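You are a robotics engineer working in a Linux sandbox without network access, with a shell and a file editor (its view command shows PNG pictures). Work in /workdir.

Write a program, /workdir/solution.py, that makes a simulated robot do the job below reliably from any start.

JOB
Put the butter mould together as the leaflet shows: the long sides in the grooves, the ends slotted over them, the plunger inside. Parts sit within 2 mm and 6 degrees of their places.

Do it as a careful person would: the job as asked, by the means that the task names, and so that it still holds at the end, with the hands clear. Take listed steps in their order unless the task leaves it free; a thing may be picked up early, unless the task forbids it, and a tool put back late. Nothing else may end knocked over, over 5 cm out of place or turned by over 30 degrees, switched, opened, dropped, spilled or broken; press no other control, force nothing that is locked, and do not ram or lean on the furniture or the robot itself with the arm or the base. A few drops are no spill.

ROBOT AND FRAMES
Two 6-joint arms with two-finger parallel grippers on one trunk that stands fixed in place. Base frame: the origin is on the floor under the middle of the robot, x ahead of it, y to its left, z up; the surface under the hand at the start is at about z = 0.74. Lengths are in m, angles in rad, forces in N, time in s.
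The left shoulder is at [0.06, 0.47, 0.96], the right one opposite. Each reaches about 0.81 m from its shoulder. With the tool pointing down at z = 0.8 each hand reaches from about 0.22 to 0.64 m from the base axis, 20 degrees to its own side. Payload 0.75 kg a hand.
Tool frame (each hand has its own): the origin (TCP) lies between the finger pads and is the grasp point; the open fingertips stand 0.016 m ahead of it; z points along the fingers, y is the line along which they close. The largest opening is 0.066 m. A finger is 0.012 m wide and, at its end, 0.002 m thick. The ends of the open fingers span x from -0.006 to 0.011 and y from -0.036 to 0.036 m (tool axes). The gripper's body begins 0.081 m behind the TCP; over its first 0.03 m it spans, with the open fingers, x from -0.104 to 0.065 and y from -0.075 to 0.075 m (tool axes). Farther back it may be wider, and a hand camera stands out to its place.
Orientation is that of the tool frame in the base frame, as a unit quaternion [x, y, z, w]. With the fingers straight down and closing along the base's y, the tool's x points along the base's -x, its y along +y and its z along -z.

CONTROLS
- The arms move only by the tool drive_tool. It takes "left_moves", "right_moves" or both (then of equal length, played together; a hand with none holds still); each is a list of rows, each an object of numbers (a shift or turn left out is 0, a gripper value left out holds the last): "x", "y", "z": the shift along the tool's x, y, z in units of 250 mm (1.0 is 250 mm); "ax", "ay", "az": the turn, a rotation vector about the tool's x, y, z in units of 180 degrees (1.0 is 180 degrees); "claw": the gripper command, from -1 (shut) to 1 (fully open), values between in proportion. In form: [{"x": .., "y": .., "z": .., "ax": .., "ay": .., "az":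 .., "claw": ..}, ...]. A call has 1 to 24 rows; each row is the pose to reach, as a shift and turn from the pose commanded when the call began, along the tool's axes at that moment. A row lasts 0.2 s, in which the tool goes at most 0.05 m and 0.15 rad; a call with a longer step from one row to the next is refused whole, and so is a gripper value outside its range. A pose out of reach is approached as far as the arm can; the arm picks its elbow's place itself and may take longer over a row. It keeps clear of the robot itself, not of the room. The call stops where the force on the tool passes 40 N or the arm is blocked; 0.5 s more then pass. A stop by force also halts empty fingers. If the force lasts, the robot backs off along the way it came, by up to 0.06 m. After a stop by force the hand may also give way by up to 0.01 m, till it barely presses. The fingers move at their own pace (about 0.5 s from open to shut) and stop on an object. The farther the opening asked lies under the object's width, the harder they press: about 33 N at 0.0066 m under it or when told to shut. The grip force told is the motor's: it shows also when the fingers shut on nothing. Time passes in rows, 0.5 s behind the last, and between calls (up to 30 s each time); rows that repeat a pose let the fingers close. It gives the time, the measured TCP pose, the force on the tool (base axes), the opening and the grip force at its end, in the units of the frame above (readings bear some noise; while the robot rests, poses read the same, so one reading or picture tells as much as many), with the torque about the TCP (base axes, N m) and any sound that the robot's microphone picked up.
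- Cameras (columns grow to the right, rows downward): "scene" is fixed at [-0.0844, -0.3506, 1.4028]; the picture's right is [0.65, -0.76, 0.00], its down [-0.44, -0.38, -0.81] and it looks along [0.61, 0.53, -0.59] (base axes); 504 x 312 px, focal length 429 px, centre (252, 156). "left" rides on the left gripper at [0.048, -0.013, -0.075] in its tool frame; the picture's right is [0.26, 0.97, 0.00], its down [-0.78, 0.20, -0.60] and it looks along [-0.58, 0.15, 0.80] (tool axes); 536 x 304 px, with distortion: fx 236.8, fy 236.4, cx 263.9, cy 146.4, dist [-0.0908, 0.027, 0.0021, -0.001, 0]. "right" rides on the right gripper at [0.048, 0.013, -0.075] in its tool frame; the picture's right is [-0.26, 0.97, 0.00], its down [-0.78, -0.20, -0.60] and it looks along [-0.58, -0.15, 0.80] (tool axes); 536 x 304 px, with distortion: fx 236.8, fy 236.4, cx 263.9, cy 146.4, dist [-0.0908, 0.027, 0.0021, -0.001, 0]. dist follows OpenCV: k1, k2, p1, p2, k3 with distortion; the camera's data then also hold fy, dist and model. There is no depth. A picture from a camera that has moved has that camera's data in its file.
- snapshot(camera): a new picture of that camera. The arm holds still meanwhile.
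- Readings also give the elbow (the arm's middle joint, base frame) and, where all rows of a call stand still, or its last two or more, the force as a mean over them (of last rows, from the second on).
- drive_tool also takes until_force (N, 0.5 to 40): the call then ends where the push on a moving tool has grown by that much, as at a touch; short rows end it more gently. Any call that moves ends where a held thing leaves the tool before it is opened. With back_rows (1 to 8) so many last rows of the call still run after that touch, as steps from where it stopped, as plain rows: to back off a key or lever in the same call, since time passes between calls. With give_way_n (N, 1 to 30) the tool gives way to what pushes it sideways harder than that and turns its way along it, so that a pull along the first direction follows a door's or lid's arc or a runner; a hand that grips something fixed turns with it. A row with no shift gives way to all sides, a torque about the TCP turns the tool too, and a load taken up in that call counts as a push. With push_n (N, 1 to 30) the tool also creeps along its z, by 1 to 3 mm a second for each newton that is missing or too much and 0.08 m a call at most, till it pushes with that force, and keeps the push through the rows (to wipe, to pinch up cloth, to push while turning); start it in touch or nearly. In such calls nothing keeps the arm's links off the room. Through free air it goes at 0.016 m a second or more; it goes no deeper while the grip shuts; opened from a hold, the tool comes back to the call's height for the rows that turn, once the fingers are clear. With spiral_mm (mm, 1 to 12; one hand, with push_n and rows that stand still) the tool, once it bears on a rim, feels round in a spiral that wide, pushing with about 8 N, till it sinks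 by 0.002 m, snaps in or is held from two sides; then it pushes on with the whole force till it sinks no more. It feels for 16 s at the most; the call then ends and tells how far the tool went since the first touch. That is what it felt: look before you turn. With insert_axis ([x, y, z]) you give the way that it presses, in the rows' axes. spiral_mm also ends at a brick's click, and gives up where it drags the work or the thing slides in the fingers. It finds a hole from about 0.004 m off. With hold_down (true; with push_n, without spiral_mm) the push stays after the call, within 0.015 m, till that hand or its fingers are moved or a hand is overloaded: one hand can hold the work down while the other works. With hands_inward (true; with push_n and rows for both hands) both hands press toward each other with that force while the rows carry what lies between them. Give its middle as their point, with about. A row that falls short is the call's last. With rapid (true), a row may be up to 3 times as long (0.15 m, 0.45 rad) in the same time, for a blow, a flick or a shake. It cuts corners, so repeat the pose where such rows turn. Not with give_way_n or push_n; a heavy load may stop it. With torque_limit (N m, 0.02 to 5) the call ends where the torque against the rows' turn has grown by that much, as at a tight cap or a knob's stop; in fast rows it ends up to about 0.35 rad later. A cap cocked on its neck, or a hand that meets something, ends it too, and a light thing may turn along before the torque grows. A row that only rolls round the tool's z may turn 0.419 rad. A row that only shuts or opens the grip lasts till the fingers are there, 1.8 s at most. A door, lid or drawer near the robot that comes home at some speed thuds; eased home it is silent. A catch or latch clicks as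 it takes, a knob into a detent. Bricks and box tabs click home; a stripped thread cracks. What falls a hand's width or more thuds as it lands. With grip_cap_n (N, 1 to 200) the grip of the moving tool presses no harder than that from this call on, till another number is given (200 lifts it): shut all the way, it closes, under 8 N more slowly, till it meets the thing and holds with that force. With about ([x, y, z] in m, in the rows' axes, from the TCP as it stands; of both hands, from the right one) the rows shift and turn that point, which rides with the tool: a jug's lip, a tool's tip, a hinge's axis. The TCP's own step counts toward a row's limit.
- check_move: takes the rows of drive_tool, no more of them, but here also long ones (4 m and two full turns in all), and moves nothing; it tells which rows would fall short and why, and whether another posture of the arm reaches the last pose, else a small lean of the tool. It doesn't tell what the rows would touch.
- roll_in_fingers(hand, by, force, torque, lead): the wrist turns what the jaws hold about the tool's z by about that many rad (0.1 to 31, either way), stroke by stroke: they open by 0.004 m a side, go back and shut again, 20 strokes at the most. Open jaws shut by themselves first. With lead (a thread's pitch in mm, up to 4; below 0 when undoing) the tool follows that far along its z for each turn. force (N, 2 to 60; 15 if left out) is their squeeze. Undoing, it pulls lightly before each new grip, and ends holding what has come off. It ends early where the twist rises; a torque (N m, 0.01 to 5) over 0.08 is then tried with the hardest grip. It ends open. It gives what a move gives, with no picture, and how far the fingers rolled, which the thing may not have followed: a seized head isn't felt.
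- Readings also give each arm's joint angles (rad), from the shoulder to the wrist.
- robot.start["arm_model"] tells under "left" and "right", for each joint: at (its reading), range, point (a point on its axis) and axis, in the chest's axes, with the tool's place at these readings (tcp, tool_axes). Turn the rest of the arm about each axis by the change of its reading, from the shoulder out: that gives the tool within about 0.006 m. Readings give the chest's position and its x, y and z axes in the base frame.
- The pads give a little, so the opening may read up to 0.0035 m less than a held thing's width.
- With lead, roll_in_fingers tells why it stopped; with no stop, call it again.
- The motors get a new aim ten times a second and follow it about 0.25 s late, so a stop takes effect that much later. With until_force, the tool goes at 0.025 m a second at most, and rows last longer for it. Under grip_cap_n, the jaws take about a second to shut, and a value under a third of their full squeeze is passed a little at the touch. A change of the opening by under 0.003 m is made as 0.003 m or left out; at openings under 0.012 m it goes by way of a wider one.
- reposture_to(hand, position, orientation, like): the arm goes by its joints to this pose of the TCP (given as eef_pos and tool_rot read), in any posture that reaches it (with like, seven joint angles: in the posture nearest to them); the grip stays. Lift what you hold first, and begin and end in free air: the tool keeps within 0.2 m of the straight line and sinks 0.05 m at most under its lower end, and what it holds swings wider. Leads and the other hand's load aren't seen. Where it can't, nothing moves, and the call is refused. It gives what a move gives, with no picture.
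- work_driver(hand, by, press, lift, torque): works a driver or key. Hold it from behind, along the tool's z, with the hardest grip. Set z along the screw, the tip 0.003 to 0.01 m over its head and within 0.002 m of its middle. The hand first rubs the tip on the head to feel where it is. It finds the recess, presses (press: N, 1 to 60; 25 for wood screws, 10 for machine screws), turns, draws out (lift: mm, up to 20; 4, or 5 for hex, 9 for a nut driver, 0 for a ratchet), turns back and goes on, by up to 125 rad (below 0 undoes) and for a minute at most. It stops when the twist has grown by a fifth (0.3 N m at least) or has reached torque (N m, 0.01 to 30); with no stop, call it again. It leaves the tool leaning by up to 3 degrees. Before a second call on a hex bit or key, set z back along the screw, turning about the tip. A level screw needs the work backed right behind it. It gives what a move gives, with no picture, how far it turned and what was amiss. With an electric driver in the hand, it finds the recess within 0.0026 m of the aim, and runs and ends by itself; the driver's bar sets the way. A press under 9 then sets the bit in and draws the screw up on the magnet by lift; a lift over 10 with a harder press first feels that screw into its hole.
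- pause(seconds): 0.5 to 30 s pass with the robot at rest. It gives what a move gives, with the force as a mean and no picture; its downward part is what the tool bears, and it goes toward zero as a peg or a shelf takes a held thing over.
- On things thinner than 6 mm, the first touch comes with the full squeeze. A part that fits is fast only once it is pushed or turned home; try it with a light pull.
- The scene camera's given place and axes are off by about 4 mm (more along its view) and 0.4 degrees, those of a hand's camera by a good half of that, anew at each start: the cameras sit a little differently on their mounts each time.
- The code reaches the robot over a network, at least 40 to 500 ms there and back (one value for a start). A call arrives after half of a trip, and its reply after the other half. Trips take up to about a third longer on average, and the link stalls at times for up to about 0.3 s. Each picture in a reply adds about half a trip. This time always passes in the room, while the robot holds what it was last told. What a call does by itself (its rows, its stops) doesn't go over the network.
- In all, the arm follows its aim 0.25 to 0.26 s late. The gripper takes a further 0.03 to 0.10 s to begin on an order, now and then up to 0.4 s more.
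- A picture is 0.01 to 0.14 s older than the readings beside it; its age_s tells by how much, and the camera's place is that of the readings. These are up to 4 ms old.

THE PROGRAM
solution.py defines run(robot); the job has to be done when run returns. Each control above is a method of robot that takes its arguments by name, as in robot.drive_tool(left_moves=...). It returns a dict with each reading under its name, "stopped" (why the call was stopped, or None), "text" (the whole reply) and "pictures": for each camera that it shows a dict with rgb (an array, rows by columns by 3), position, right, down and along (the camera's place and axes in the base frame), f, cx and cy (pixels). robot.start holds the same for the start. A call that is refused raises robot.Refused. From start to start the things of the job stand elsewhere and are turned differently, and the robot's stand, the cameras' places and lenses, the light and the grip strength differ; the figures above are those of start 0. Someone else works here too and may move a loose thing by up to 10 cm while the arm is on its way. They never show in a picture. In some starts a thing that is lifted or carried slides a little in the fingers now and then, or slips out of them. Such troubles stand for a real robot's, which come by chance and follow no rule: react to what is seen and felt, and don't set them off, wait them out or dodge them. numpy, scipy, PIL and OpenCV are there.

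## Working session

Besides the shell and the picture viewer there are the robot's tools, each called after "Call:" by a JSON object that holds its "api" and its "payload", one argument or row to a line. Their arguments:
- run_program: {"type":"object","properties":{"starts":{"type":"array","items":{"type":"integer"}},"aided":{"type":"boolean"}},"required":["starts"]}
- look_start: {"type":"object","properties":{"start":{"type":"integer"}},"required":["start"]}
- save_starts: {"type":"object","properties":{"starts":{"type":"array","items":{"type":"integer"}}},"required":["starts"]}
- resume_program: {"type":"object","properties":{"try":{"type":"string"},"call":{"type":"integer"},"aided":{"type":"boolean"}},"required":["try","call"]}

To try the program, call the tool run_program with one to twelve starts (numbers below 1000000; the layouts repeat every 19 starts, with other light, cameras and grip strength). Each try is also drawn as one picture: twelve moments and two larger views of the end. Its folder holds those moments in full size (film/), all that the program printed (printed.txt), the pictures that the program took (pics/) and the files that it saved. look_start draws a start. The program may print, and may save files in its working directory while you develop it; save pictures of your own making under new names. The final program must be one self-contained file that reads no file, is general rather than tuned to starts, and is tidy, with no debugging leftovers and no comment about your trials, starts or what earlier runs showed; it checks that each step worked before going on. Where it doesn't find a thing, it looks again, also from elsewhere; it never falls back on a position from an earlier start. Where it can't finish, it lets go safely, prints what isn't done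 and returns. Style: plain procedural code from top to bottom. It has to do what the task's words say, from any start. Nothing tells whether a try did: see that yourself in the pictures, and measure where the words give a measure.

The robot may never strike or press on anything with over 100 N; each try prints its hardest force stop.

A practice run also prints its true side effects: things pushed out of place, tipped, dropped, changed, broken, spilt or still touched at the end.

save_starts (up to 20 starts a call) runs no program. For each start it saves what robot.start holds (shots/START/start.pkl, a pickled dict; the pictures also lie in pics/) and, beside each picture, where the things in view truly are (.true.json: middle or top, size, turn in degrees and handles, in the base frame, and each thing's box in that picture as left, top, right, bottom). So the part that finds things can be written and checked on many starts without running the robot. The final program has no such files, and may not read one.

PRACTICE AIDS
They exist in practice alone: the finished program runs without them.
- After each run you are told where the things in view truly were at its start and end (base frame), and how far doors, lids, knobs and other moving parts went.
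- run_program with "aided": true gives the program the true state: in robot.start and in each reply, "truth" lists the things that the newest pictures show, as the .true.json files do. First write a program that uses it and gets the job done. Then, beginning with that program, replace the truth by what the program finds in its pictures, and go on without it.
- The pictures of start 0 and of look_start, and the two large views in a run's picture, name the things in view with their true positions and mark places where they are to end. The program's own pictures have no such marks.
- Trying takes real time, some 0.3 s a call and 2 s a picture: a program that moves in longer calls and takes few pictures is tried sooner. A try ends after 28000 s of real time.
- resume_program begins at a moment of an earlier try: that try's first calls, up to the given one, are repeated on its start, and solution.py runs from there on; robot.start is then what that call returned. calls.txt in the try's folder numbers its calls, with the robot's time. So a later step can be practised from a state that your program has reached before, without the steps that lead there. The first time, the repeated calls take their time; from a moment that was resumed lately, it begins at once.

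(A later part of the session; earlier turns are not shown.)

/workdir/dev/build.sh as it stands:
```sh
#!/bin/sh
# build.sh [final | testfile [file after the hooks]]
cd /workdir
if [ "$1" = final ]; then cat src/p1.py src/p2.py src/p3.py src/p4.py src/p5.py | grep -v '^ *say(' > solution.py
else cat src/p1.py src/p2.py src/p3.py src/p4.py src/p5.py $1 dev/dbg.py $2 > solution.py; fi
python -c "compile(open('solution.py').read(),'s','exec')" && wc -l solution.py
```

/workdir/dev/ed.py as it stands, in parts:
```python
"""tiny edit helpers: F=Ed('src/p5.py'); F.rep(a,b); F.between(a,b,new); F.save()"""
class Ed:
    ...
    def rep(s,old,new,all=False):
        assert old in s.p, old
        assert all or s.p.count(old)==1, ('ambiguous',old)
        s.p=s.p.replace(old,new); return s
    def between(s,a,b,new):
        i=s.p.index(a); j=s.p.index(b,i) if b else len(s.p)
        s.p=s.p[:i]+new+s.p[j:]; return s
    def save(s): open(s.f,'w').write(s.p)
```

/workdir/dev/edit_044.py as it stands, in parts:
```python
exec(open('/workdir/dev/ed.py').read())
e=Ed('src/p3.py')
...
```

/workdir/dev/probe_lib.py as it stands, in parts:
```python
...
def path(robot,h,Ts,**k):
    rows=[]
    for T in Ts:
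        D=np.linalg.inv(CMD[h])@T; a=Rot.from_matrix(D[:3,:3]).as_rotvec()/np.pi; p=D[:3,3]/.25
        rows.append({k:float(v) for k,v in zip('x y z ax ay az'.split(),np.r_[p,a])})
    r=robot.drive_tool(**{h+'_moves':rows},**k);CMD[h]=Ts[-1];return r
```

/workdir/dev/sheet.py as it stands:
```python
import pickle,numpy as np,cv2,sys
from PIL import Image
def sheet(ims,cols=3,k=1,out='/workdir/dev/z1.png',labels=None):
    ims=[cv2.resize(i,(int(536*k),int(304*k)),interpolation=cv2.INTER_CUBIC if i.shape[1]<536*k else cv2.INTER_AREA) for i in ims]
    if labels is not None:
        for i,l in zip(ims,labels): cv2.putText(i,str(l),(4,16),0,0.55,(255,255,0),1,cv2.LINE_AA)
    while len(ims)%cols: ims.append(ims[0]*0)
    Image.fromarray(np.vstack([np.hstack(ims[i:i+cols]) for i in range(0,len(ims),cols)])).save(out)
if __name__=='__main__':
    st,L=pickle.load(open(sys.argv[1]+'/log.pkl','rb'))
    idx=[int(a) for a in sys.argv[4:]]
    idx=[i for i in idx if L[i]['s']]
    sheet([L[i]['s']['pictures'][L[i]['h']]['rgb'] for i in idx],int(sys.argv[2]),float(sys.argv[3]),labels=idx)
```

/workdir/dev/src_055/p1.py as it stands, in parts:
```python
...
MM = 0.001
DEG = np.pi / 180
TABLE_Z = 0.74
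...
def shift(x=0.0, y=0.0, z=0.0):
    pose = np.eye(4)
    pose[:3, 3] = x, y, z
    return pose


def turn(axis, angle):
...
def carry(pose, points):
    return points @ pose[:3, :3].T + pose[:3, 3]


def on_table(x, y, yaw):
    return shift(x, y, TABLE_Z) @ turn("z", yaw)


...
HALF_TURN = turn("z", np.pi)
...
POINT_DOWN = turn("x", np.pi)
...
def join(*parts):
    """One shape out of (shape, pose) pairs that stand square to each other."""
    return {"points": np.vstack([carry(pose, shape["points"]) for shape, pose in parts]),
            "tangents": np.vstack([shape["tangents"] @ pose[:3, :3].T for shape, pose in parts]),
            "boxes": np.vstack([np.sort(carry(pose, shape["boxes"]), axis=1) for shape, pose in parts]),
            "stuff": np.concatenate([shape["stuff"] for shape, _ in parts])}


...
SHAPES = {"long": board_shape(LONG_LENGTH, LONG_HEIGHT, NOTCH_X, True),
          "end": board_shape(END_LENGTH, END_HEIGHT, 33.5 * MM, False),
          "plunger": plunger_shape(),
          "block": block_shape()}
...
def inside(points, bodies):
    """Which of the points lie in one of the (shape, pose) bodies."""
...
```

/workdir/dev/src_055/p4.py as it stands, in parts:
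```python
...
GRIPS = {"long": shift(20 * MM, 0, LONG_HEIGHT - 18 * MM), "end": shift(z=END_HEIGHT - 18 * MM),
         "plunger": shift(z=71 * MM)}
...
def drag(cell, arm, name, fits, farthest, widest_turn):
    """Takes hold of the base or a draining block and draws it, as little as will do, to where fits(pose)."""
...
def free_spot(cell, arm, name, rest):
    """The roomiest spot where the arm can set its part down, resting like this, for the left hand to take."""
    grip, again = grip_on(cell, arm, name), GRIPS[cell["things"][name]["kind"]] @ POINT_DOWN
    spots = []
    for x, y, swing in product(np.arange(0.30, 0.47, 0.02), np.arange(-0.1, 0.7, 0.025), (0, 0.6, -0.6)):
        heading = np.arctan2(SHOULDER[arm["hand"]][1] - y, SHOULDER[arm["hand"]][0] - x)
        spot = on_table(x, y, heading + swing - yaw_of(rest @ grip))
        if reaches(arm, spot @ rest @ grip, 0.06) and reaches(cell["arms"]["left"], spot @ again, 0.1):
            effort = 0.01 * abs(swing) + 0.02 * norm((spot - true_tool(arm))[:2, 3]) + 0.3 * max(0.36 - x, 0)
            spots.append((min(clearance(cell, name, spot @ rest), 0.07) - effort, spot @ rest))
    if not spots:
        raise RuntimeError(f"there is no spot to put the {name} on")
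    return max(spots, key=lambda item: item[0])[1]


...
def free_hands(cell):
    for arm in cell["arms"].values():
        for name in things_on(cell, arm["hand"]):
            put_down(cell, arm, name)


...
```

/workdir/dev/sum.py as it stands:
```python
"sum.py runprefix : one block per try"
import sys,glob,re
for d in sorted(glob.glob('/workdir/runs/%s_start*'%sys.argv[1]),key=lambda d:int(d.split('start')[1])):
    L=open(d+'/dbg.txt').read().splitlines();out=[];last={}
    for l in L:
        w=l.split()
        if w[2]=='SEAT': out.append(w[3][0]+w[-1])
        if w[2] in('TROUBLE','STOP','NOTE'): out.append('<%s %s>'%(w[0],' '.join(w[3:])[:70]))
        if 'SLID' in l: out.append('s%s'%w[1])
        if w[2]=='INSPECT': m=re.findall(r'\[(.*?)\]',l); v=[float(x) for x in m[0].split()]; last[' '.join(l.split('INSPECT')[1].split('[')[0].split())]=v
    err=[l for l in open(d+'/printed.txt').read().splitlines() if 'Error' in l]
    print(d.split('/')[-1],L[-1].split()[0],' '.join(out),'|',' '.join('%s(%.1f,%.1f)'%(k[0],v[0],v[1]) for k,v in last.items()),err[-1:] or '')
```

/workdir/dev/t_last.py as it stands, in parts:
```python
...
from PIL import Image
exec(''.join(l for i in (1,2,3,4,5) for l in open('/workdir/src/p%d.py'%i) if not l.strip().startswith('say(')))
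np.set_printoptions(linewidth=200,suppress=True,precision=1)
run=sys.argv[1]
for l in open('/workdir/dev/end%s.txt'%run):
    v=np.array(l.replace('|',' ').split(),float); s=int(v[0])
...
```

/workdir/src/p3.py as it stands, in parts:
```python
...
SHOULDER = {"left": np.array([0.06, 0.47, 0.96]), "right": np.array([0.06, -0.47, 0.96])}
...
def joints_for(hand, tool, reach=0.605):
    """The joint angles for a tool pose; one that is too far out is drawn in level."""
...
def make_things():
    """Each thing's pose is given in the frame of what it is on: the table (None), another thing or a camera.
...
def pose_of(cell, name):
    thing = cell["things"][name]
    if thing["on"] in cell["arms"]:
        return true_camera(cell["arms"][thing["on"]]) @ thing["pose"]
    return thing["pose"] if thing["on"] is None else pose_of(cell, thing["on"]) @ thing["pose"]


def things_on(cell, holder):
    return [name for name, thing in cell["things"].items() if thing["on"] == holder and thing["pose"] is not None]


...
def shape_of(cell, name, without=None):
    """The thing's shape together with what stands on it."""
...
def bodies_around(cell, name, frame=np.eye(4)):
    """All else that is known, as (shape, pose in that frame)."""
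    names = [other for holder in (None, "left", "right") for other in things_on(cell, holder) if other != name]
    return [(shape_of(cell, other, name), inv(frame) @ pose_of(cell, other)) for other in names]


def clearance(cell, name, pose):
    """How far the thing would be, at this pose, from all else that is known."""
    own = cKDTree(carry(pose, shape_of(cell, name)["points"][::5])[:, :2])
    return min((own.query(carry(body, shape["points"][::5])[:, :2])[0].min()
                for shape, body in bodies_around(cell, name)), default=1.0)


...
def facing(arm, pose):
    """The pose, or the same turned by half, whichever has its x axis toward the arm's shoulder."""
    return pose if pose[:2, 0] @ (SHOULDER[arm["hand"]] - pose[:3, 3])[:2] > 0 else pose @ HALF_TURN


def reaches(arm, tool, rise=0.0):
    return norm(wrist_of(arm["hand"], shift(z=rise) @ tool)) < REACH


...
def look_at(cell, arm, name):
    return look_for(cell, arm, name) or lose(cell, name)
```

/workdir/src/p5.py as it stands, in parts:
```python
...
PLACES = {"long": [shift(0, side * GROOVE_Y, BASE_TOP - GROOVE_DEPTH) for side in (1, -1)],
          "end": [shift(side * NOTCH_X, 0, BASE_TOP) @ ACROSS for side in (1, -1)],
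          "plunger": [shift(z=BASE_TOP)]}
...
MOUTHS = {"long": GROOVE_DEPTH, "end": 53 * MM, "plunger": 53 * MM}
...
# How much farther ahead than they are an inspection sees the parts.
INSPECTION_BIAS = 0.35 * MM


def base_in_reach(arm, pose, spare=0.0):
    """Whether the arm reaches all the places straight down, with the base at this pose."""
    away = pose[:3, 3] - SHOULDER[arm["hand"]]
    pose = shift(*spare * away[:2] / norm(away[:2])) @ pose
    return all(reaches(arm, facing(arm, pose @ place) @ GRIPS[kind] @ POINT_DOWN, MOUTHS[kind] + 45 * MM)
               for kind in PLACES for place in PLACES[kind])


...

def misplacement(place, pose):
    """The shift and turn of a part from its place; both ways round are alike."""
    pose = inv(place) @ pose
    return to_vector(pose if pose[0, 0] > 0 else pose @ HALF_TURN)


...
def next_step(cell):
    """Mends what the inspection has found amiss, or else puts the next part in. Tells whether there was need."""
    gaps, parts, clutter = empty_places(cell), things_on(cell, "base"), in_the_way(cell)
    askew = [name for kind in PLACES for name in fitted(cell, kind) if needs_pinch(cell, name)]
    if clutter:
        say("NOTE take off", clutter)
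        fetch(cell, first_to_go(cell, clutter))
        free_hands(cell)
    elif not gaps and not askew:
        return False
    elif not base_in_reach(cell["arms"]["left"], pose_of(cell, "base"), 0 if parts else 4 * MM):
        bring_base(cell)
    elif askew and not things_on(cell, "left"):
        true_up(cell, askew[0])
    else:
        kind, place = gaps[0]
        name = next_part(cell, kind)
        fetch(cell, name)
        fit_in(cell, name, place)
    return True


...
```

View /workdir/dev/z1.png

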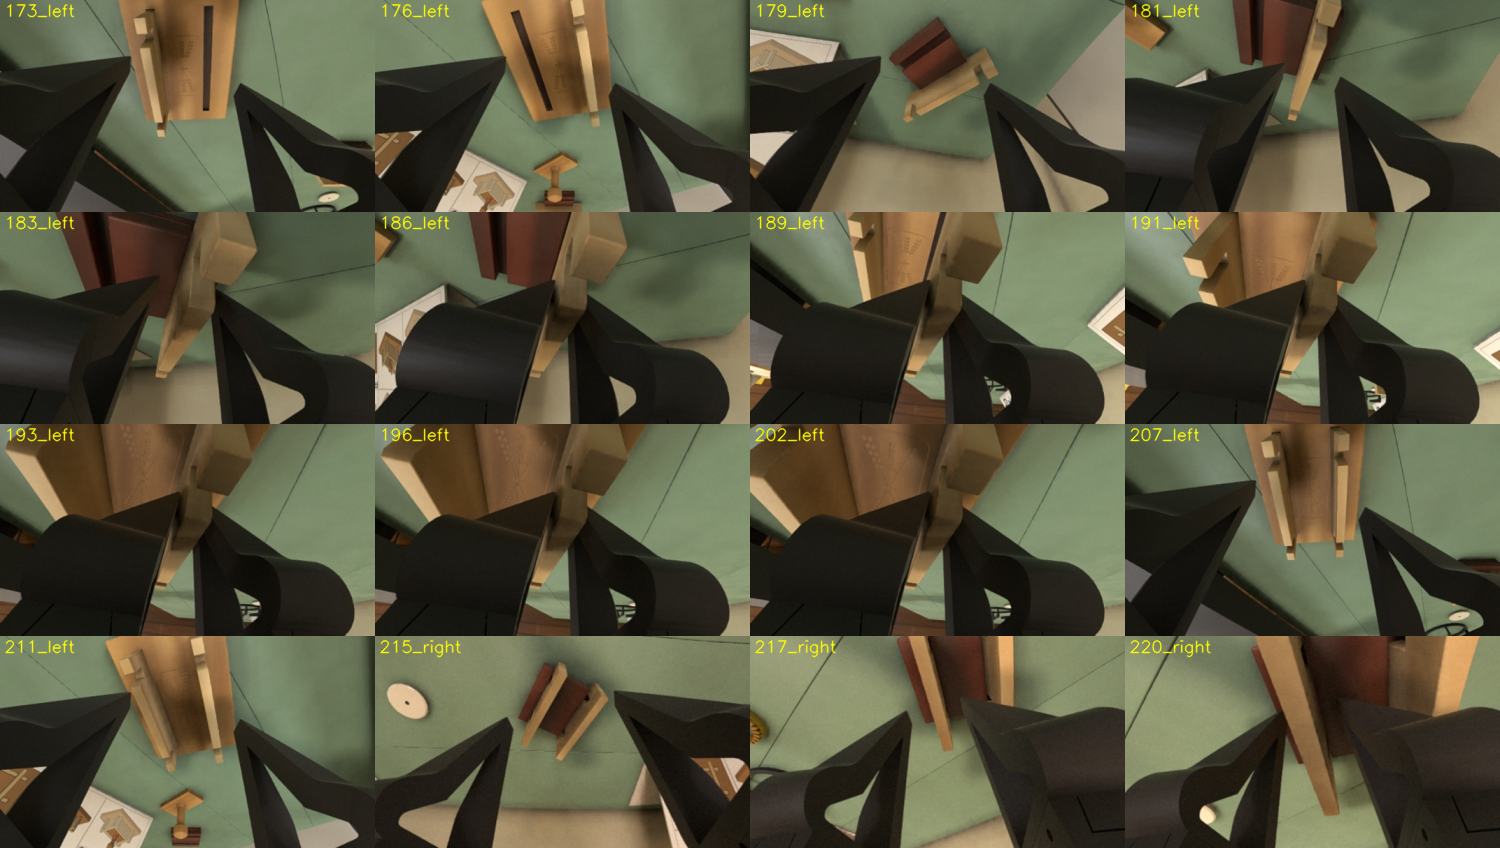

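```bash
cd /workdir && python - <<'E'
import sys,glob; sys.path.insert(0,'dev')
from sheet import *
F=[f for f in sorted(glob.glob('runs/058_start224/pics/*.png')) if 225<=int(f.split('/')[-1][:3])<=345]
print([f.split('/')[-1][:-4] for f in F])
F=[f for f in F if int(f.split('/')[-1][:3]) not in (250,252,273,275,296,298)][:20]
sheet([np.array(Image.open(f).convert('RGB')) for f in F],4,0.66,labels=[f.split('/')[-1][:-4] for f in F])
E
```

```text
['225_right', '235_left', '237_left', '239_left', '250_left', '252_left', '256_left', '258_left', '260_left', '262_left', '273_left', '275_left', '279_left', '281_left', '283_left', '285_left', '296_left', '298_left', '301_left', '303_left', '306_left', '308_left', '310_left', '312_left', '314_left', '318_left', '321_left', '328_left', '330_left', '332_left', '336_left', '338_left', '340_left', '342_left']
```

View /workdir/dev/z1.png

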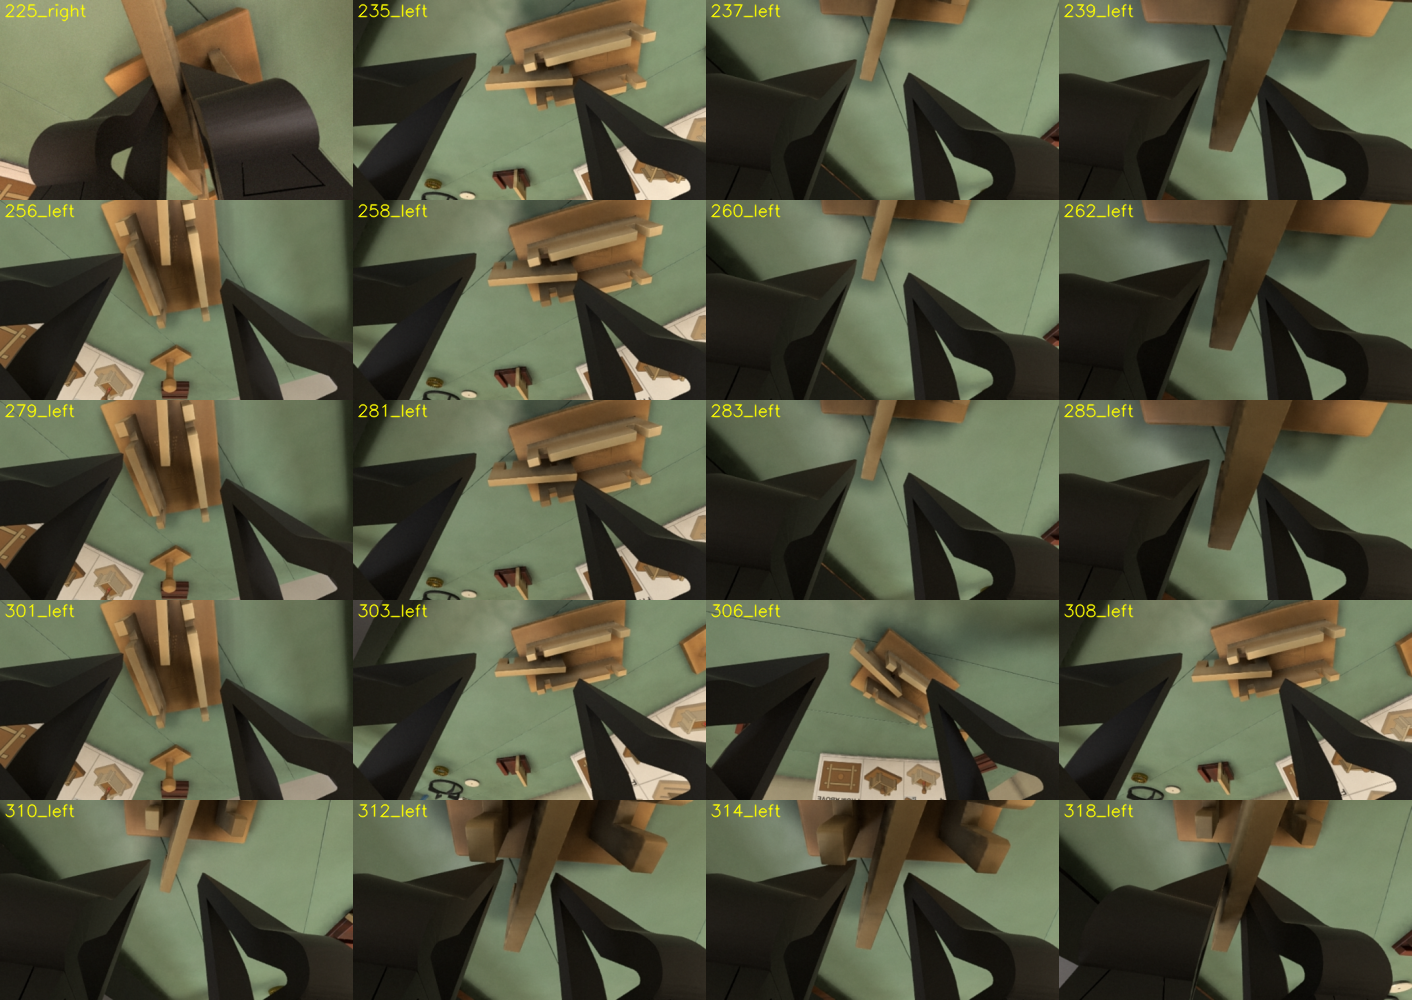

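```bash
cd /workdir; cat > dev/t_spot.py <<'E'
"which spot the right hand picks for an end, per final base pose and lean"
import sys
exec(''.join(l for i in (1,2,3,4,5) for l in open('/workdir/src/p%d.py'%i) if not l.strip().startswith('say(')))
rows=[np.array(l.replace('|',' ').split(),float) for r in('056','058') for l in open('/workdir/dev/end%s.txt'%r)]
for v in rows:
    if len(sys.argv)>1 and str(int(v[0])) not in sys.argv[1:]: continue
    out=[]
    for lean in (0,9,18,30):
        arms={h:{"hand":h,"joints":joints_for(h,shift(.6,-.2*(1 if h=="right" else -1),.9)@HALF_TURN@POINT_DOWN),"errors":np.zeros(24),"seen_at":np.zeros(6),"mount":np.eye(4),"anchor":None} for h in SHOULDER}
        cell={"things":make_things(),"arms":arms}; B=on_table(v[1]*MM,v[2]*MM,v[3]*DEG); cell["things"]["base"]["pose"]=B
        for n,p in zip(("long 1","long 2"),PLACES["long"]): cell["things"][n].update(on="base",pose=p)
        cell["things"]["end 1"].update(on="right",pose=inv(GRIPS["end"]@POINT_DOWN@turn("y",-lean*DEG)))
        s=free_spot(cell,arms["right"],"end 1",np.eye(4)); loc=carry(inv(B)@s,SHAPES["end"]["points"])
        on=(abs(loc[:,:2])<[.095,.067]).all(1).any()
        out.append('(%.2f %.3f) %2.0f%s'%(*s[:2,3],clearance(cell,"end 1",s)/MM,' ON BASE' if on else ''))
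    print(int(v[0]),v[1:4],' | '.join(out))
E
python dev/t_spot.py 212 216 217 219 222 224 235; for d in runs/05[347]_start*; do awk '/GRIP end . right/{f=1} f&&/sight left end [12]/{match($0,/moved \[[^|]*/); printf "%s; ", substr($0,RSTART+7,RLENGTH-8); f=0}' $d/dbg.txt; done
```

```text
212 [458. 114.  48.] (0.30 -0.050) 78 | (0.30 -0.050) 78 | (0.30 -0.050) 78 | (0.30 -0.050) 78
216 [414. 118. -15.] (0.30 -0.050) 70 | (0.30 -0.050) 70 | (0.30 -0.050) 70 | (0.30 -0.050) 70
217 [ 415.   66. -153.] (0.30 -0.050) 35 | (0.30 -0.050) 35 | (0.30 -0.050) 35 | (0.30 0.150) 51
219 [ 438.  113. -145.] (0.30 -0.050) 80 | (0.30 -0.050) 80 | (0.30 -0.050) 80 | (0.30 -0.050) 80
222 [439. 134. 109.] (0.32 -0.025) 78 | (0.32 -0.025) 78 | (0.32 -0.025) 78 | (0.32 -0.025) 78
224 [ 408.   84. -114.] (0.38 -0.000)  4 ON BASE | (0.38 -0.000)  4 ON BASE | (0.30 0.125) 42 | (0.30 0.150) 51
235 [422. 117. -15.] (0.30 -0.050) 71 | (0.30 -0.050) 71 | (0.30 -0.050) 71 | (0.30 -0.050) 71
4.4 -16.5 -0.0; 11.0 -8.8 -0.0; 3.2 13.6 -0.0; 5.7 14.0 0.0; -0.8 -0.8 0.0; -1.2 -1.5 -0.0; 6.4 -12.3 -0.0; 4.4 -10.5 -0.0; -2.7 4.2 -0.0; -0.6 3.9 -0.0; -2.4 -1.3 -0.0; -2.6 -0.2 -0.1; 3.3 -4.1 -0.0; 1.9 -3.4 -0.0; 4.9 -1.8 -0.0; 5.7 -2.4 -0.0; -0.1 -0.9 -0.0; 1.7 -0.3 -0.0; -3.1 13.6 -0.0; -4.9 18.4 -0.0; 5.0 -17.1 -0.0; 6.8 -19.5 0.0; 3.7 1.9 -0.0; 3.6 0.4 -0.0; -4.7 1.9 -0.0; -4.3 2.9 -0.0; -2.1 5.4 -0.0; -6.4 2.7 0.0; -5.3 4.3 0.0; 1.3 -7.1 -0.0; 1.9 -7.8 -0.0; 2.1 -7.3 -0.0; -0.0 -6.2 -0.0; 0.1 -5.0 -0.0; 5.4 16.3 0.0; 3.5 17.4 0.0; -0.2 -1.5 -0.0; 0.7 -4.6 0.0; 8.2 -7.4 -0.0; 8.6 -6.8 -0.0; -0.1 -3.9 -0.0; 
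```

```bash
cd /workdir && python - <<'E'
exec(open('/workdir/dev/ed.py').read())
e=Ed('src/p3.py')
e.rep('''    """How far the thing would be, at this pose, from all else that is known."""
    own = cKDTree(carry(pose, shape_of(cell, name)["points"][::5])[:, :2])
    return min((own.query(carry(body, shape["points"][::5])[:, :2])[0].min()
                for shape, body in bodies_around(cell, name)), default=1.0)
''','''    """How far the thing would be, at this pose and seen from above, from all else that is known."""
    own, bodies = cKDTree(carry(pose, shape_of(cell, name)["points"][::5])[:, :2]), bodies_around(cell, name)
    if inside(np.insert(own.data, 2, TABLE_Z + 5 * MM, axis=1), bodies).any():
        return 0.0
    return min((own.query(carry(body, shape["points"][::5])[:, :2])[0].min() for shape, body in bodies), default=1.0)
''')
e.save()
e=Ed('src/p4.py')
e.rep('''product(np.arange(0.30, 0.47, 0.02), np.arange(-0.1, 0.7, 0.025), (0, 0.6, -0.6)):''','''product(np.arange(0.28, 0.47, 0.02), np.arange(-0.1, 0.7, 0.025), (0, 0.6, -0.6)):''')
e.rep('''            spots.append((min(clearance(cell, name, spot @ rest), 0.07) - effort, spot @ rest))
''','''            room = clearance(cell, name, spot @ rest)
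            spots.append((min(room, 0.07) + min(room, 0.035) - effort, spot @ rest))
''')
e.save()
e=Ed('src/p5.py')
e.between('def base_in_reach(','def misplacement(','''def base_suits(cell, pose, spare):
    """Whether the left hand reaches all the places straight down, with the base at this pose, and there is room
    to pass on the ends that are still on their block."""
    left, away = cell["arms"]["left"], (pose[:3, 3] - SHOULDER["left"])[:2]
    if things_on(cell, "end rack") and norm(pose[:2, 3] - RELAY) < 0.19 + spare:
        return False
    pose = shift(*spare * away / norm(away)) @ pose
    return all(reaches(left, facing(left, pose @ place) @ GRIPS[kind] @ POINT_DOWN, MOUTHS[kind] + 45 * MM)
               for kind in PLACES for place in PLACES[kind])


def bring_base(cell):
    """Draws the base toward the left arm, till it suits."""
    left = cell["arms"]["left"]
    free_hands(cell)
    drag(cell, left, "base", lambda pose: base_suits(cell, pose, 20 * MM), 0.25, 0)
    look_at(cell, left, "base")


''')
e.rep('''    elif not base_in_reach(cell["arms"]["left"], pose_of(cell, "base"), 0 if parts else 4 * MM):''','''    elif not base_suits(cell, pose_of(cell, "base"), 0 if parts else 4 * MM):''')
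e.rep('''INSPECTION_BIAS = 0.35 * MM
''','''INSPECTION_BIAS = 0.35 * MM
# A spot on the table that both hands reach.
RELAY = np.array([0.3, -0.05])
''')
e.save()
E
cat dev/ed.py | head -12; sed -n '/^INSPECTION_BIAS/,/^def place_of/p' src/p5.py | grep -n "^def"; python dev/t_spot.py 212 216 217 219 222 224 235
python - <<'E'
import numpy as np
with open('/workdir/dev/end900.txt','w') as f:
    for i,(d,yaw) in enumerate((d,y) for d in (35,50,70,90) for y in range(0,180,30)):
        f.write('%d %.0f %.0f %d\n'%(900+i,300+190*np.cos(np.radians(d)),-50+190*np.sin(np.radians(d)),yaw))
E
sed "s/('056','058')/('900',)/; s/(0,9,18,30)/(0,)/" dev/t_spot.py > dev/t_spot2.py && python dev/t_spot2.py | awk '{printf "%s ", $NF} END{print ""}'
```

```text
"""tiny edit helpers: F=Ed('src/p5.py'); F.rep(a,b); F.between(a,b,new); F.save()"""
class Ed:
    def __init__(s,f): s.f='/workdir/'+f; s.p=open(s.f).read()
    def rep(s,old,new,all=False):
        assert old in s.p, old
        assert all or s.p.count(old)==1, ('ambiguous',old)
        s.p=s.p.replace(old,new); return s
    def between(s,a,b,new):
        i=s.p.index(a); j=s.p.index(b,i) if b else len(s.p)
        s.p=s.p[:i]+new+s.p[j:]; return s
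    def save(s): open(s.f,'w').write(s.p)
6:def base_suits(cell, pose, spare):
17:def bring_base(cell):
25:def misplacement(place, pose):
31:def standing_out(kind, off):
36:def fitted(cell, kind):
40:def place_of(cell, name):
212 [458. 114.  48.] (0.30 -0.050) 78 | (0.30 -0.050) 78 | (0.30 -0.050) 78 | (0.30 -0.050) 78
216 [414. 118. -15.] (0.30 -0.050) 70 | (0.30 -0.050) 70 | (0.30 -0.050) 70 | (0.30 -0.050) 70
217 [ 415.   66. -153.] (0.28 -0.050) 55 | (0.28 -0.050) 55 | (0.28 -0.050) 55 | (0.28 0.150) 62
219 [ 438.  113. -145.] (0.30 -0.050) 80 | (0.30 -0.050) 80 | (0.30 -0.050) 80 | (0.30 -0.050) 80
222 [439. 134. 109.] (0.32 -0.025) 78 | (0.32 -0.025) 78 | (0.32 -0.025) 78 | (0.32 -0.025) 78
224 [ 408.   84. -114.] (0.28 -0.050) 36 | (0.28 0.100) 49 | (0.28 0.125) 58 | (0.28 0.175) 77
235 [422. 117. -15.] (0.30 -0.050) 71 | (0.30 -0.050) 71 | (0.30 -0.050) 71 | (0.30 -0.050) 71
81 67 76 85 72 75 50 75 57 76 83 65 60 49 55 56 70 65 71 66 66 67 61 41 
```

```bash
cd /workdir && dev/build.sh
```

```text
2151 solution.py
```

Call:
{"api": "run_program", "payload": {
  "starts": [224,217,227,230,243,262],
  "aided": true
}}

```text
start 224: the program ran to its end; ended at 1291 s after 442 calls; force stops 0; side effects: none; picture: runs/059_start224/film.png
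truly, at the start (base frame, m): butter mould base middle [0.423, 0.073, 0.751], turned -113.0 degrees; long mould side middle [0.706, 0.482, 0.778], turned -38.0 degrees; short mould end middle [0.654, -0.253, 0.774], turned -27.0 degrees; long mould side middle [0.671, 0.438, 0.778], turned -38.0 degrees; short mould end middle [0.629, -0.303, 0.774], turned -27.0 degrees; butter mould plunger middle [0.58, 0.298, 0.783], turned 8.0 degrees; new flame crown middle [0.5, -0.53, 0.747], turned -90.0 degrees; draining block middle [0.641, -0.278, 0.75], turned -117.0 degrees; enamel burner cap middle [0.64, -0.52, 0.744], turned -90.0 degrees; knurled brass nut middle [0.46, -0.65, 0.746], turned -90.0 degrees
truly, at the end (base frame, m): butter mould base middle [0.432, 0.106, 0.751], turned -113.0 degrees; long mould side middle [0.463, 0.093, 0.785], turned -114.0 degrees; short mould end middle [0.41, 0.056, 0.788], turned 157.0 degrees; long mould side middle [0.402, 0.12, 0.785], turned -113.0 degrees; short mould end middle [0.454, 0.157, 0.788], turned 157.0 degrees; butter mould plunger middle [0.432, 0.107, 0.805], turned 67.0 degrees; new flame crown middle [0.5, -0.53, 0.747], turned -90.0 degrees; knurled brass nut middle [0.46, -0.65, 0.746], turned -90.0 degrees; burnt flame crown middle [0.46, -0.74, 0.747], turned -90.0 degrees; enamel burner cap middle [0.64, -0.52, 0.744], turned -90.0 degrees; pan support middle [0.6, -0.66, 0.759], turned -90.0 degrees; draining block middle [0.64, -0.28, 0.75], turned -117.0 degrees
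Trouble: the left arm was stopped: stopped in row 4 (left hand): the held thing left the tool; the commanded pose is now the measured one
Trouble: the right arm was stopped: stopped in row 24 (right hand): the held thing left the tool; the commanded pose is now the measured one
The mould is together.
cpu 402 s, pictures 135

start 217: the program ran to its end; ended at 502 s after 294 calls; force stops 0; side effects: none; picture: runs/059_start217/film.png
truly, at the start (base frame, m): butter mould base middle [0.484, 0.12, 0.751], turned -153.0 degrees; long mould side middle [0.539, 0.702, 0.778], turned -17.0 degrees; short mould end middle [0.618, -0.075, 0.774], turned -2.0 degrees; long mould side middle [0.522, 0.648, 0.778], turned -17.0 degrees; short mould end middle [0.616, -0.131, 0.774], turned -2.0 degrees; butter mould plunger middle [0.458, 0.489, 0.783], turned 179.0 degrees; new flame crown middle [0.5, -0.33, 0.747], turned -90.0 degrees; draining block middle [0.617, -0.103, 0.75], turned -92.0 degrees; knurled brass nut middle [0.46, -0.45, 0.746], turned -90.0 degrees
truly, at the end (base frame, m): butter mould base middle [0.425, 0.138, 0.751], turned -151.0 degrees; long mould side middle [0.44, 0.109, 0.785], turned 29.0 degrees; short mould end middle [0.375, 0.111, 0.788], turned 119.0 degrees; long mould side middle [0.408, 0.167, 0.785], turned 29.0 degrees; short mould end middle [0.472, 0.165, 0.788], turned 119.0 degrees; butter mould plunger middle [0.424, 0.137, 0.805], turned 29.0 degrees; knurled brass nut middle [0.46, -0.45, 0.746], turned -90.0 degrees; burnt flame crown middle [0.46, -0.54, 0.747], turned -90.0 degrees; new flame crown middle [0.5, -0.33, 0.747], turned -90.0 degrees; pan support middle [0.6, -0.46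, 0.759], turned -90.0 degrees; enamel burner cap middle [0.64, -0.32, 0.744], turned -90.0 degrees
Trouble: the base has moved
The mould is together.
cpu 37 s, pictures 86

start 227: the program ran to its end; ended at 575 s after 306 calls; force stops 0; side effects: none; picture: runs/059_start227/film.png
truly, at the start (base frame, m): butter mould base middle [0.556, 0.113, 0.751], turned 124.0 degrees; long mould side middle [0.566, 0.57, 0.778], turned -31.0 degrees; short mould end middle [0.558, -0.155, 0.774], turned -28.0 degrees; long mould side middle [0.537, 0.522, 0.778], turned -31.0 degrees; short mould end middle [0.532, -0.204, 0.774], turned -28.0 degrees; butter mould plunger middle [0.54, 0.359, 0.783], turned 143.0 degrees; draining block middle [0.545, -0.179, 0.75], turned -118.0 degrees; draining block middle [0.552, 0.546, 0.75], turned -121.0 degrees; new flame crown middle [0.5, -0.43, 0.747], turned -90.0 degrees; enamel burner cap middle [0.64, -0.42, 0.744], turned -90.0 degrees
truly, at the end (base frame, m): butter mould base middle [0.469, 0.176, 0.751], turned 125.0 degrees; long mould side middle [0.441, 0.157, 0.785], turned -55.0 degrees; short mould end middle [0.437, 0.222, 0.788], turned -145.0 degrees; long mould side middle [0.496, 0.195, 0.785], turned -55.0 degrees; short mould end middle [0.499, 0.131, 0.788], turned -145.0 degrees; butter mould plunger middle [0.469, 0.177, 0.805], turned 125.0 degrees; knurled brass nut middle [0.46, -0.55, 0.746], turned -90.0 degrees; new flame crown middle [0.5, -0.43, 0.747], turned -90.0 degrees; burnt flame crown middle [0.46, -0.64, 0.747], turned -90.0 degrees; pan support middle [0.6, -0.56, 0.759], turned -90.0 degrees; enamel burner cap middle [0.64, -0.42, 0.744],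 turned -90.0 degrees; draining block middle [0.544, -0.18, 0.75], turned -118.0 degrees
The mould is together.
cpu 34 s, pictures 91

start 230: the program ran to its end; ended at 954 s after 489 calls; force stops 0; side effects: none; picture: runs/059_start230/film.png
truly, at the start (base frame, m): butter mould base middle [0.522, 0.15, 0.751], turned 148.0 degrees; long mould side middle [0.453, 0.587, 0.778], turned -23.0 degrees; short mould end middle [0.446, -0.133, 0.774], turned 9.0 degrees; long mould side middle [0.431, 0.536, 0.778], turned -23.0 degrees; short mould end middle [0.454, -0.189, 0.774], turned 9.0 degrees; butter mould plunger middle [0.568, 0.37, 0.783], turned -179.0 degrees; draining block middle [0.45, -0.161, 0.75], turned -81.0 degrees
truly, at the end (base frame, m): butter mould base middle [0.483, 0.24, 0.751], turned 148.0 degrees; long mould side middle [0.465, 0.213, 0.785], turned -32.0 degrees; short mould end middle [0.436, 0.27, 0.789], turned -122.0 degrees; long mould side middle [0.5, 0.269, 0.785], turned -32.0 degrees; short mould end middle [0.53, 0.211, 0.789], turned -122.0 degrees; butter mould plunger middle [0.483, 0.24, 0.805], turned -32.0 degrees; knurled brass nut middle [0.46, -0.55, 0.746], turned -90.0 degrees; new flame crown middle [0.5, -0.43, 0.747], turned -90.0 degrees; burnt flame crown middle [0.46, -0.64, 0.747], turned -90.0 degrees; pan support middle [0.6, -0.56, 0.759], turned -90.0 degrees; enamel burner cap middle [0.64, -0.42, 0.744], turned -90.0 degrees; draining block middle [0.449, -0.161, 0.75], turned -81.0 degrees
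Trouble: the base has moved
Trouble: the left arm was stopped: stopped in row 1 (left hand): the held thing left the tool; the commanded pose is now the measured one
Trouble: the base has moved
Trouble: the base has moved
The mould is together.
cpu 131 s, pictures 145

start 243: the program ran to its end; ended at 660 s after 375 calls; force stops 0; side effects: none; picture: runs/059_start243/film.png
truly, at the start (base frame, m): butter mould base middle [0.423, 0.073, 0.751], turned -113.0 degrees; long mould side middle [0.706, 0.482, 0.778], turned -38.0 degrees; short mould end middle [0.654, -0.253, 0.774], turned -27.0 degrees; long mould side middle [0.671, 0.438, 0.778], turned -38.0 degrees; short mould end middle [0.629, -0.303, 0.774], turned -27.0 degrees; butter mould plunger middle [0.58, 0.298, 0.783], turned 8.0 degrees; new flame crown middle [0.5, -0.53, 0.747], turned -90.0 degrees; draining block middle [0.641, -0.278, 0.75], turned -117.0 degrees; enamel burner cap middle [0.64, -0.52, 0.744], turned -90.0 degrees; knurled brass nut middle [0.46, -0.65, 0.746], turned -90.0 degrees; pan support middle [0.6, -0.66, 0.759], turned -90.0 degrees
truly, at the end (base frame, m): butter mould base middle [0.43, 0.102, 0.751], turned -113.0 degrees; long mould side middle [0.461, 0.089, 0.785], turned -113.0 degrees; short mould end middle [0.408, 0.051, 0.788], turned 157.0 degrees; long mould side middle [0.4, 0.115, 0.785], turned -113.0 degrees; short mould end middle [0.452, 0.152, 0.788], turned 157.0 degrees; butter mould plunger middle [0.43, 0.103, 0.805], turned 67.0 degrees; new flame crown middle [0.5, -0.53, 0.747], turned -90.0 degrees; knurled brass nut middle [0.46, -0.65, 0.746], turned -90.0 degrees; burnt flame crown middle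 [0.46, -0.74, 0.747], turned -90.0 degrees; enamel burner cap middle [0.64, -0.52, 0.744], turned -90.0 degrees; pan support middle [0.6, -0.66, 0.759], turned -90.0 degrees; draining block middle [0.641, -0.279, 0.75], turned -117.0 degrees
The mould is together.
cpu 62 s, pictures 120

start 262: the program ran to its end; ended at 571 s after 340 calls; force stops 0; side effects: none; picture: runs/059_start262/film.png
truly, at the start (base frame, m): butter mould base middle [0.423, 0.073, 0.751], turned -113.0 degrees; long mould side middle [0.706, 0.482, 0.778], turned -38.0 degrees; short mould end middle [0.654, -0.253, 0.774], turned -27.0 degrees; long mould side middle [0.671, 0.438, 0.778], turned -38.0 degrees; short mould end middle [0.629, -0.303, 0.774], turned -27.0 degrees; butter mould plunger middle [0.58, 0.298, 0.783], turned 8.0 degrees; draining block middle [0.641, -0.278, 0.75], turned -117.0 degrees; enamel burner cap middle [0.64, -0.52, 0.744], turned -90.0 degrees; draining block middle [0.688, 0.46, 0.75], turned -128.0 degrees
truly, at the end (base frame, m): butter mould base middle [0.427, 0.096, 0.751], turned -113.0 degrees; long mould side middle [0.457, 0.083, 0.785], turned -113.0 degrees; short mould end middle [0.405, 0.045, 0.788], turned 157.0 degrees; long mould side middle [0.396, 0.109, 0.785], turned -113.0 degrees; short mould end middle [0.448, 0.146, 0.788], turned 157.0 degrees; butter mould plunger middle [0.427, 0.096, 0.805], turned 67.0 degrees; new flame crown middle [0.5, -0.53, 0.747], turned -90.0 degrees; burnt flame crown middle [0.46, -0.74, 0.747], turned -90.0 degrees; enamel burner cap middle [0.64, -0.52, 0.744], turned -90.0 degrees; pan support middle [0.6, -0.66, 0.759], turned -90.0 degrees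; draining block middle [0.642, -0.278, 0.75], turned -117.0 degrees; draining block middle [0.687, 0.459, 0.75], turned -128.0 degrees
Trouble: the plunger has moved
The mould is together.
cpu 32 s, pictures 103
```

```bash
cd /workdir && ls && ls dev | head -80 && python dev/sum.py 059 2>&1 | head -120
```

```text
dev
pics
runs
shots
solution.py
src
start0
an1.pkl
an1.py
an2.py
an3.py
astray.pkl
astray2.pkl
build.sh
cal0.py
cal1.py
cand_a.pkl
cand_b.pkl
cand_c.pkl
col.py
dbg.py
drops.py
drops2.py
e1.py
e2.py
e3.py
e4.py
e5.py
e6.py
e7.py
e8.py
e9.py
ed.py
edit_044.py
end056.txt
end058.txt
end900.txt
final_040.py
final_056.py
fing.pkl
fing.py
fing2.py
g.pkl
geo.py
insp.pkl
knob.py
knob2.py
longs.pkl
mk2.py
mk_astray.py
none.py
o0.txt
o1.txt
ov.py
ov0.png
ov1.png
ov2.png
ov3.png
ovm.py
ovm2.py
p2x.py
probe_lib.py
r.py
r2.py
r3.py
r4.py
r5.py
rec.sh
sheet.py
src_019
src_020
src_022
src_028
src_030
src_031
src_035
src_038
src_039
src_040
src_045b
src_049
src_054
src_055
style.py
sum.py
surv.pkl
t1.py
059_start217 c294 <c21 the base has moved> l6.9 l0.2 l0.1 e0.3 sp60 e0.5 p-0.0 | l(-0.4,0.2) l(-0.6,0.6) e(0.7,0.2) e(0.8,0.2) p(0.2,-0.6) 
059_start224 c442 l-1.8 <c74 stopped in row 4 (left hand): the held thing left the tool; the comman> <c74 the left arm was stopped: stopped in row 4 (left hand): the held thing> <c94 found long 1 [738.1 485.5 768.2 | 45.40 125.67 84.33]> <c109 found long 1 [739.1 486.2 747.3 | 36.69 105.96 105.00]> <c118 found long 1 [722.1 486.0 747.0 | 36.21 106.16 105.20]> <c127 found long 1 [707.2 486.5 746.8 | 33.58 108.48 107.43]> <c136 found long 1 [694.4 488.2 748.1 | 29.91 111.14 108.97]> <c145 found long 1 [680.6 489.4 747.6 | -88.54 22.07 -22.09]> sp64 l-0.2 sp86 e24.5 <c286 let slide [-1.56 1.25 24. 0.11 0.51 0.41]> <c309 stopped in row 24 (right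 hand): the held thing left the tool; the comm> <c309 the right arm was stopped: stopped in row 24 (right hand): the held th> <c331 found end 1 [286.3 82.4 740.4 | 0.09 0.32 69.35]> sp111 e-0.6 <c385 true up end 1 [0.34 1.35 0. ]> p-0.9 | l(-0.2,-0.3) l(-0.0,-0.3) e(-0.1,0.2) e(0.1,0.4) p(0.4,-0.4) 
059_start227 c306 l0.5 l0.3 e0.2 <c172 true up end 2 [-0.67 -1.16 0. ]> e0.3 p-0.9 | l(0.3,-0.4) l(-0.2,-0.0) e(-0.8,-0.0) e(-0.6,0.5) p(-0.0,0.2) 
059_start230 c489 <c21 the base has moved> sp15 sp19 l5.8 l0.7 <c95 stopped in row 1 (left hand): the held thing left the tool; the comman> <c95 the left arm was stopped: stopped in row 1 (left hand): the held thing> <c115 found long 1 [442.5 586.4 749.6 | 0.46 -0.47 -23.08]> sp45 l0.4 sp54 e0.3 <c224 true up end 2 [-0.85 1.08 -0. ]> sp81 sp87 e0.3 <c319 true up end 1 [-0.68 1.24 -0. ]> sp107 p43.0 sp113 p27.2 <c390 the base has moved> <c399 the base has moved> sp130 p-0.5 <c469 true up plunger [ 0.85 -1.02 -0. ]> | l(-0.3,-0.2) l(-0.3,0.0) e(-0.1,0.0) e(0.0,0.5) p(0.7,-0.7) 
059_start243 c375 l1.7 <c64 high board long 2> <c64 take off ['long 2']> sp38 l5.8 l-0.4 sp56 l6.4 l0.9 e26.9 <c244 let slide [ 0.21 1.22 26.54 0.37 -0.33 0.94]> e0.1 p-0.4 | l(-0.4,-0.7) l(-0.2,-0.5) e(0.2,0.5) e(-0.5,0.2) p(0.3,-0.3) 
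059_start262 c340 l-1.1 sp32 l7.4 l-0.0 e0.1 <c186 true up end 2 [0.71 1.1 0. ]> e0.5 <c276 the plunger has moved> p-0.6 | l(-0.1,-0.4) l(-0.1,0.1) e(0.1,0.4) e(-0.4,0.1) p(-0.1,-0.4) 
```

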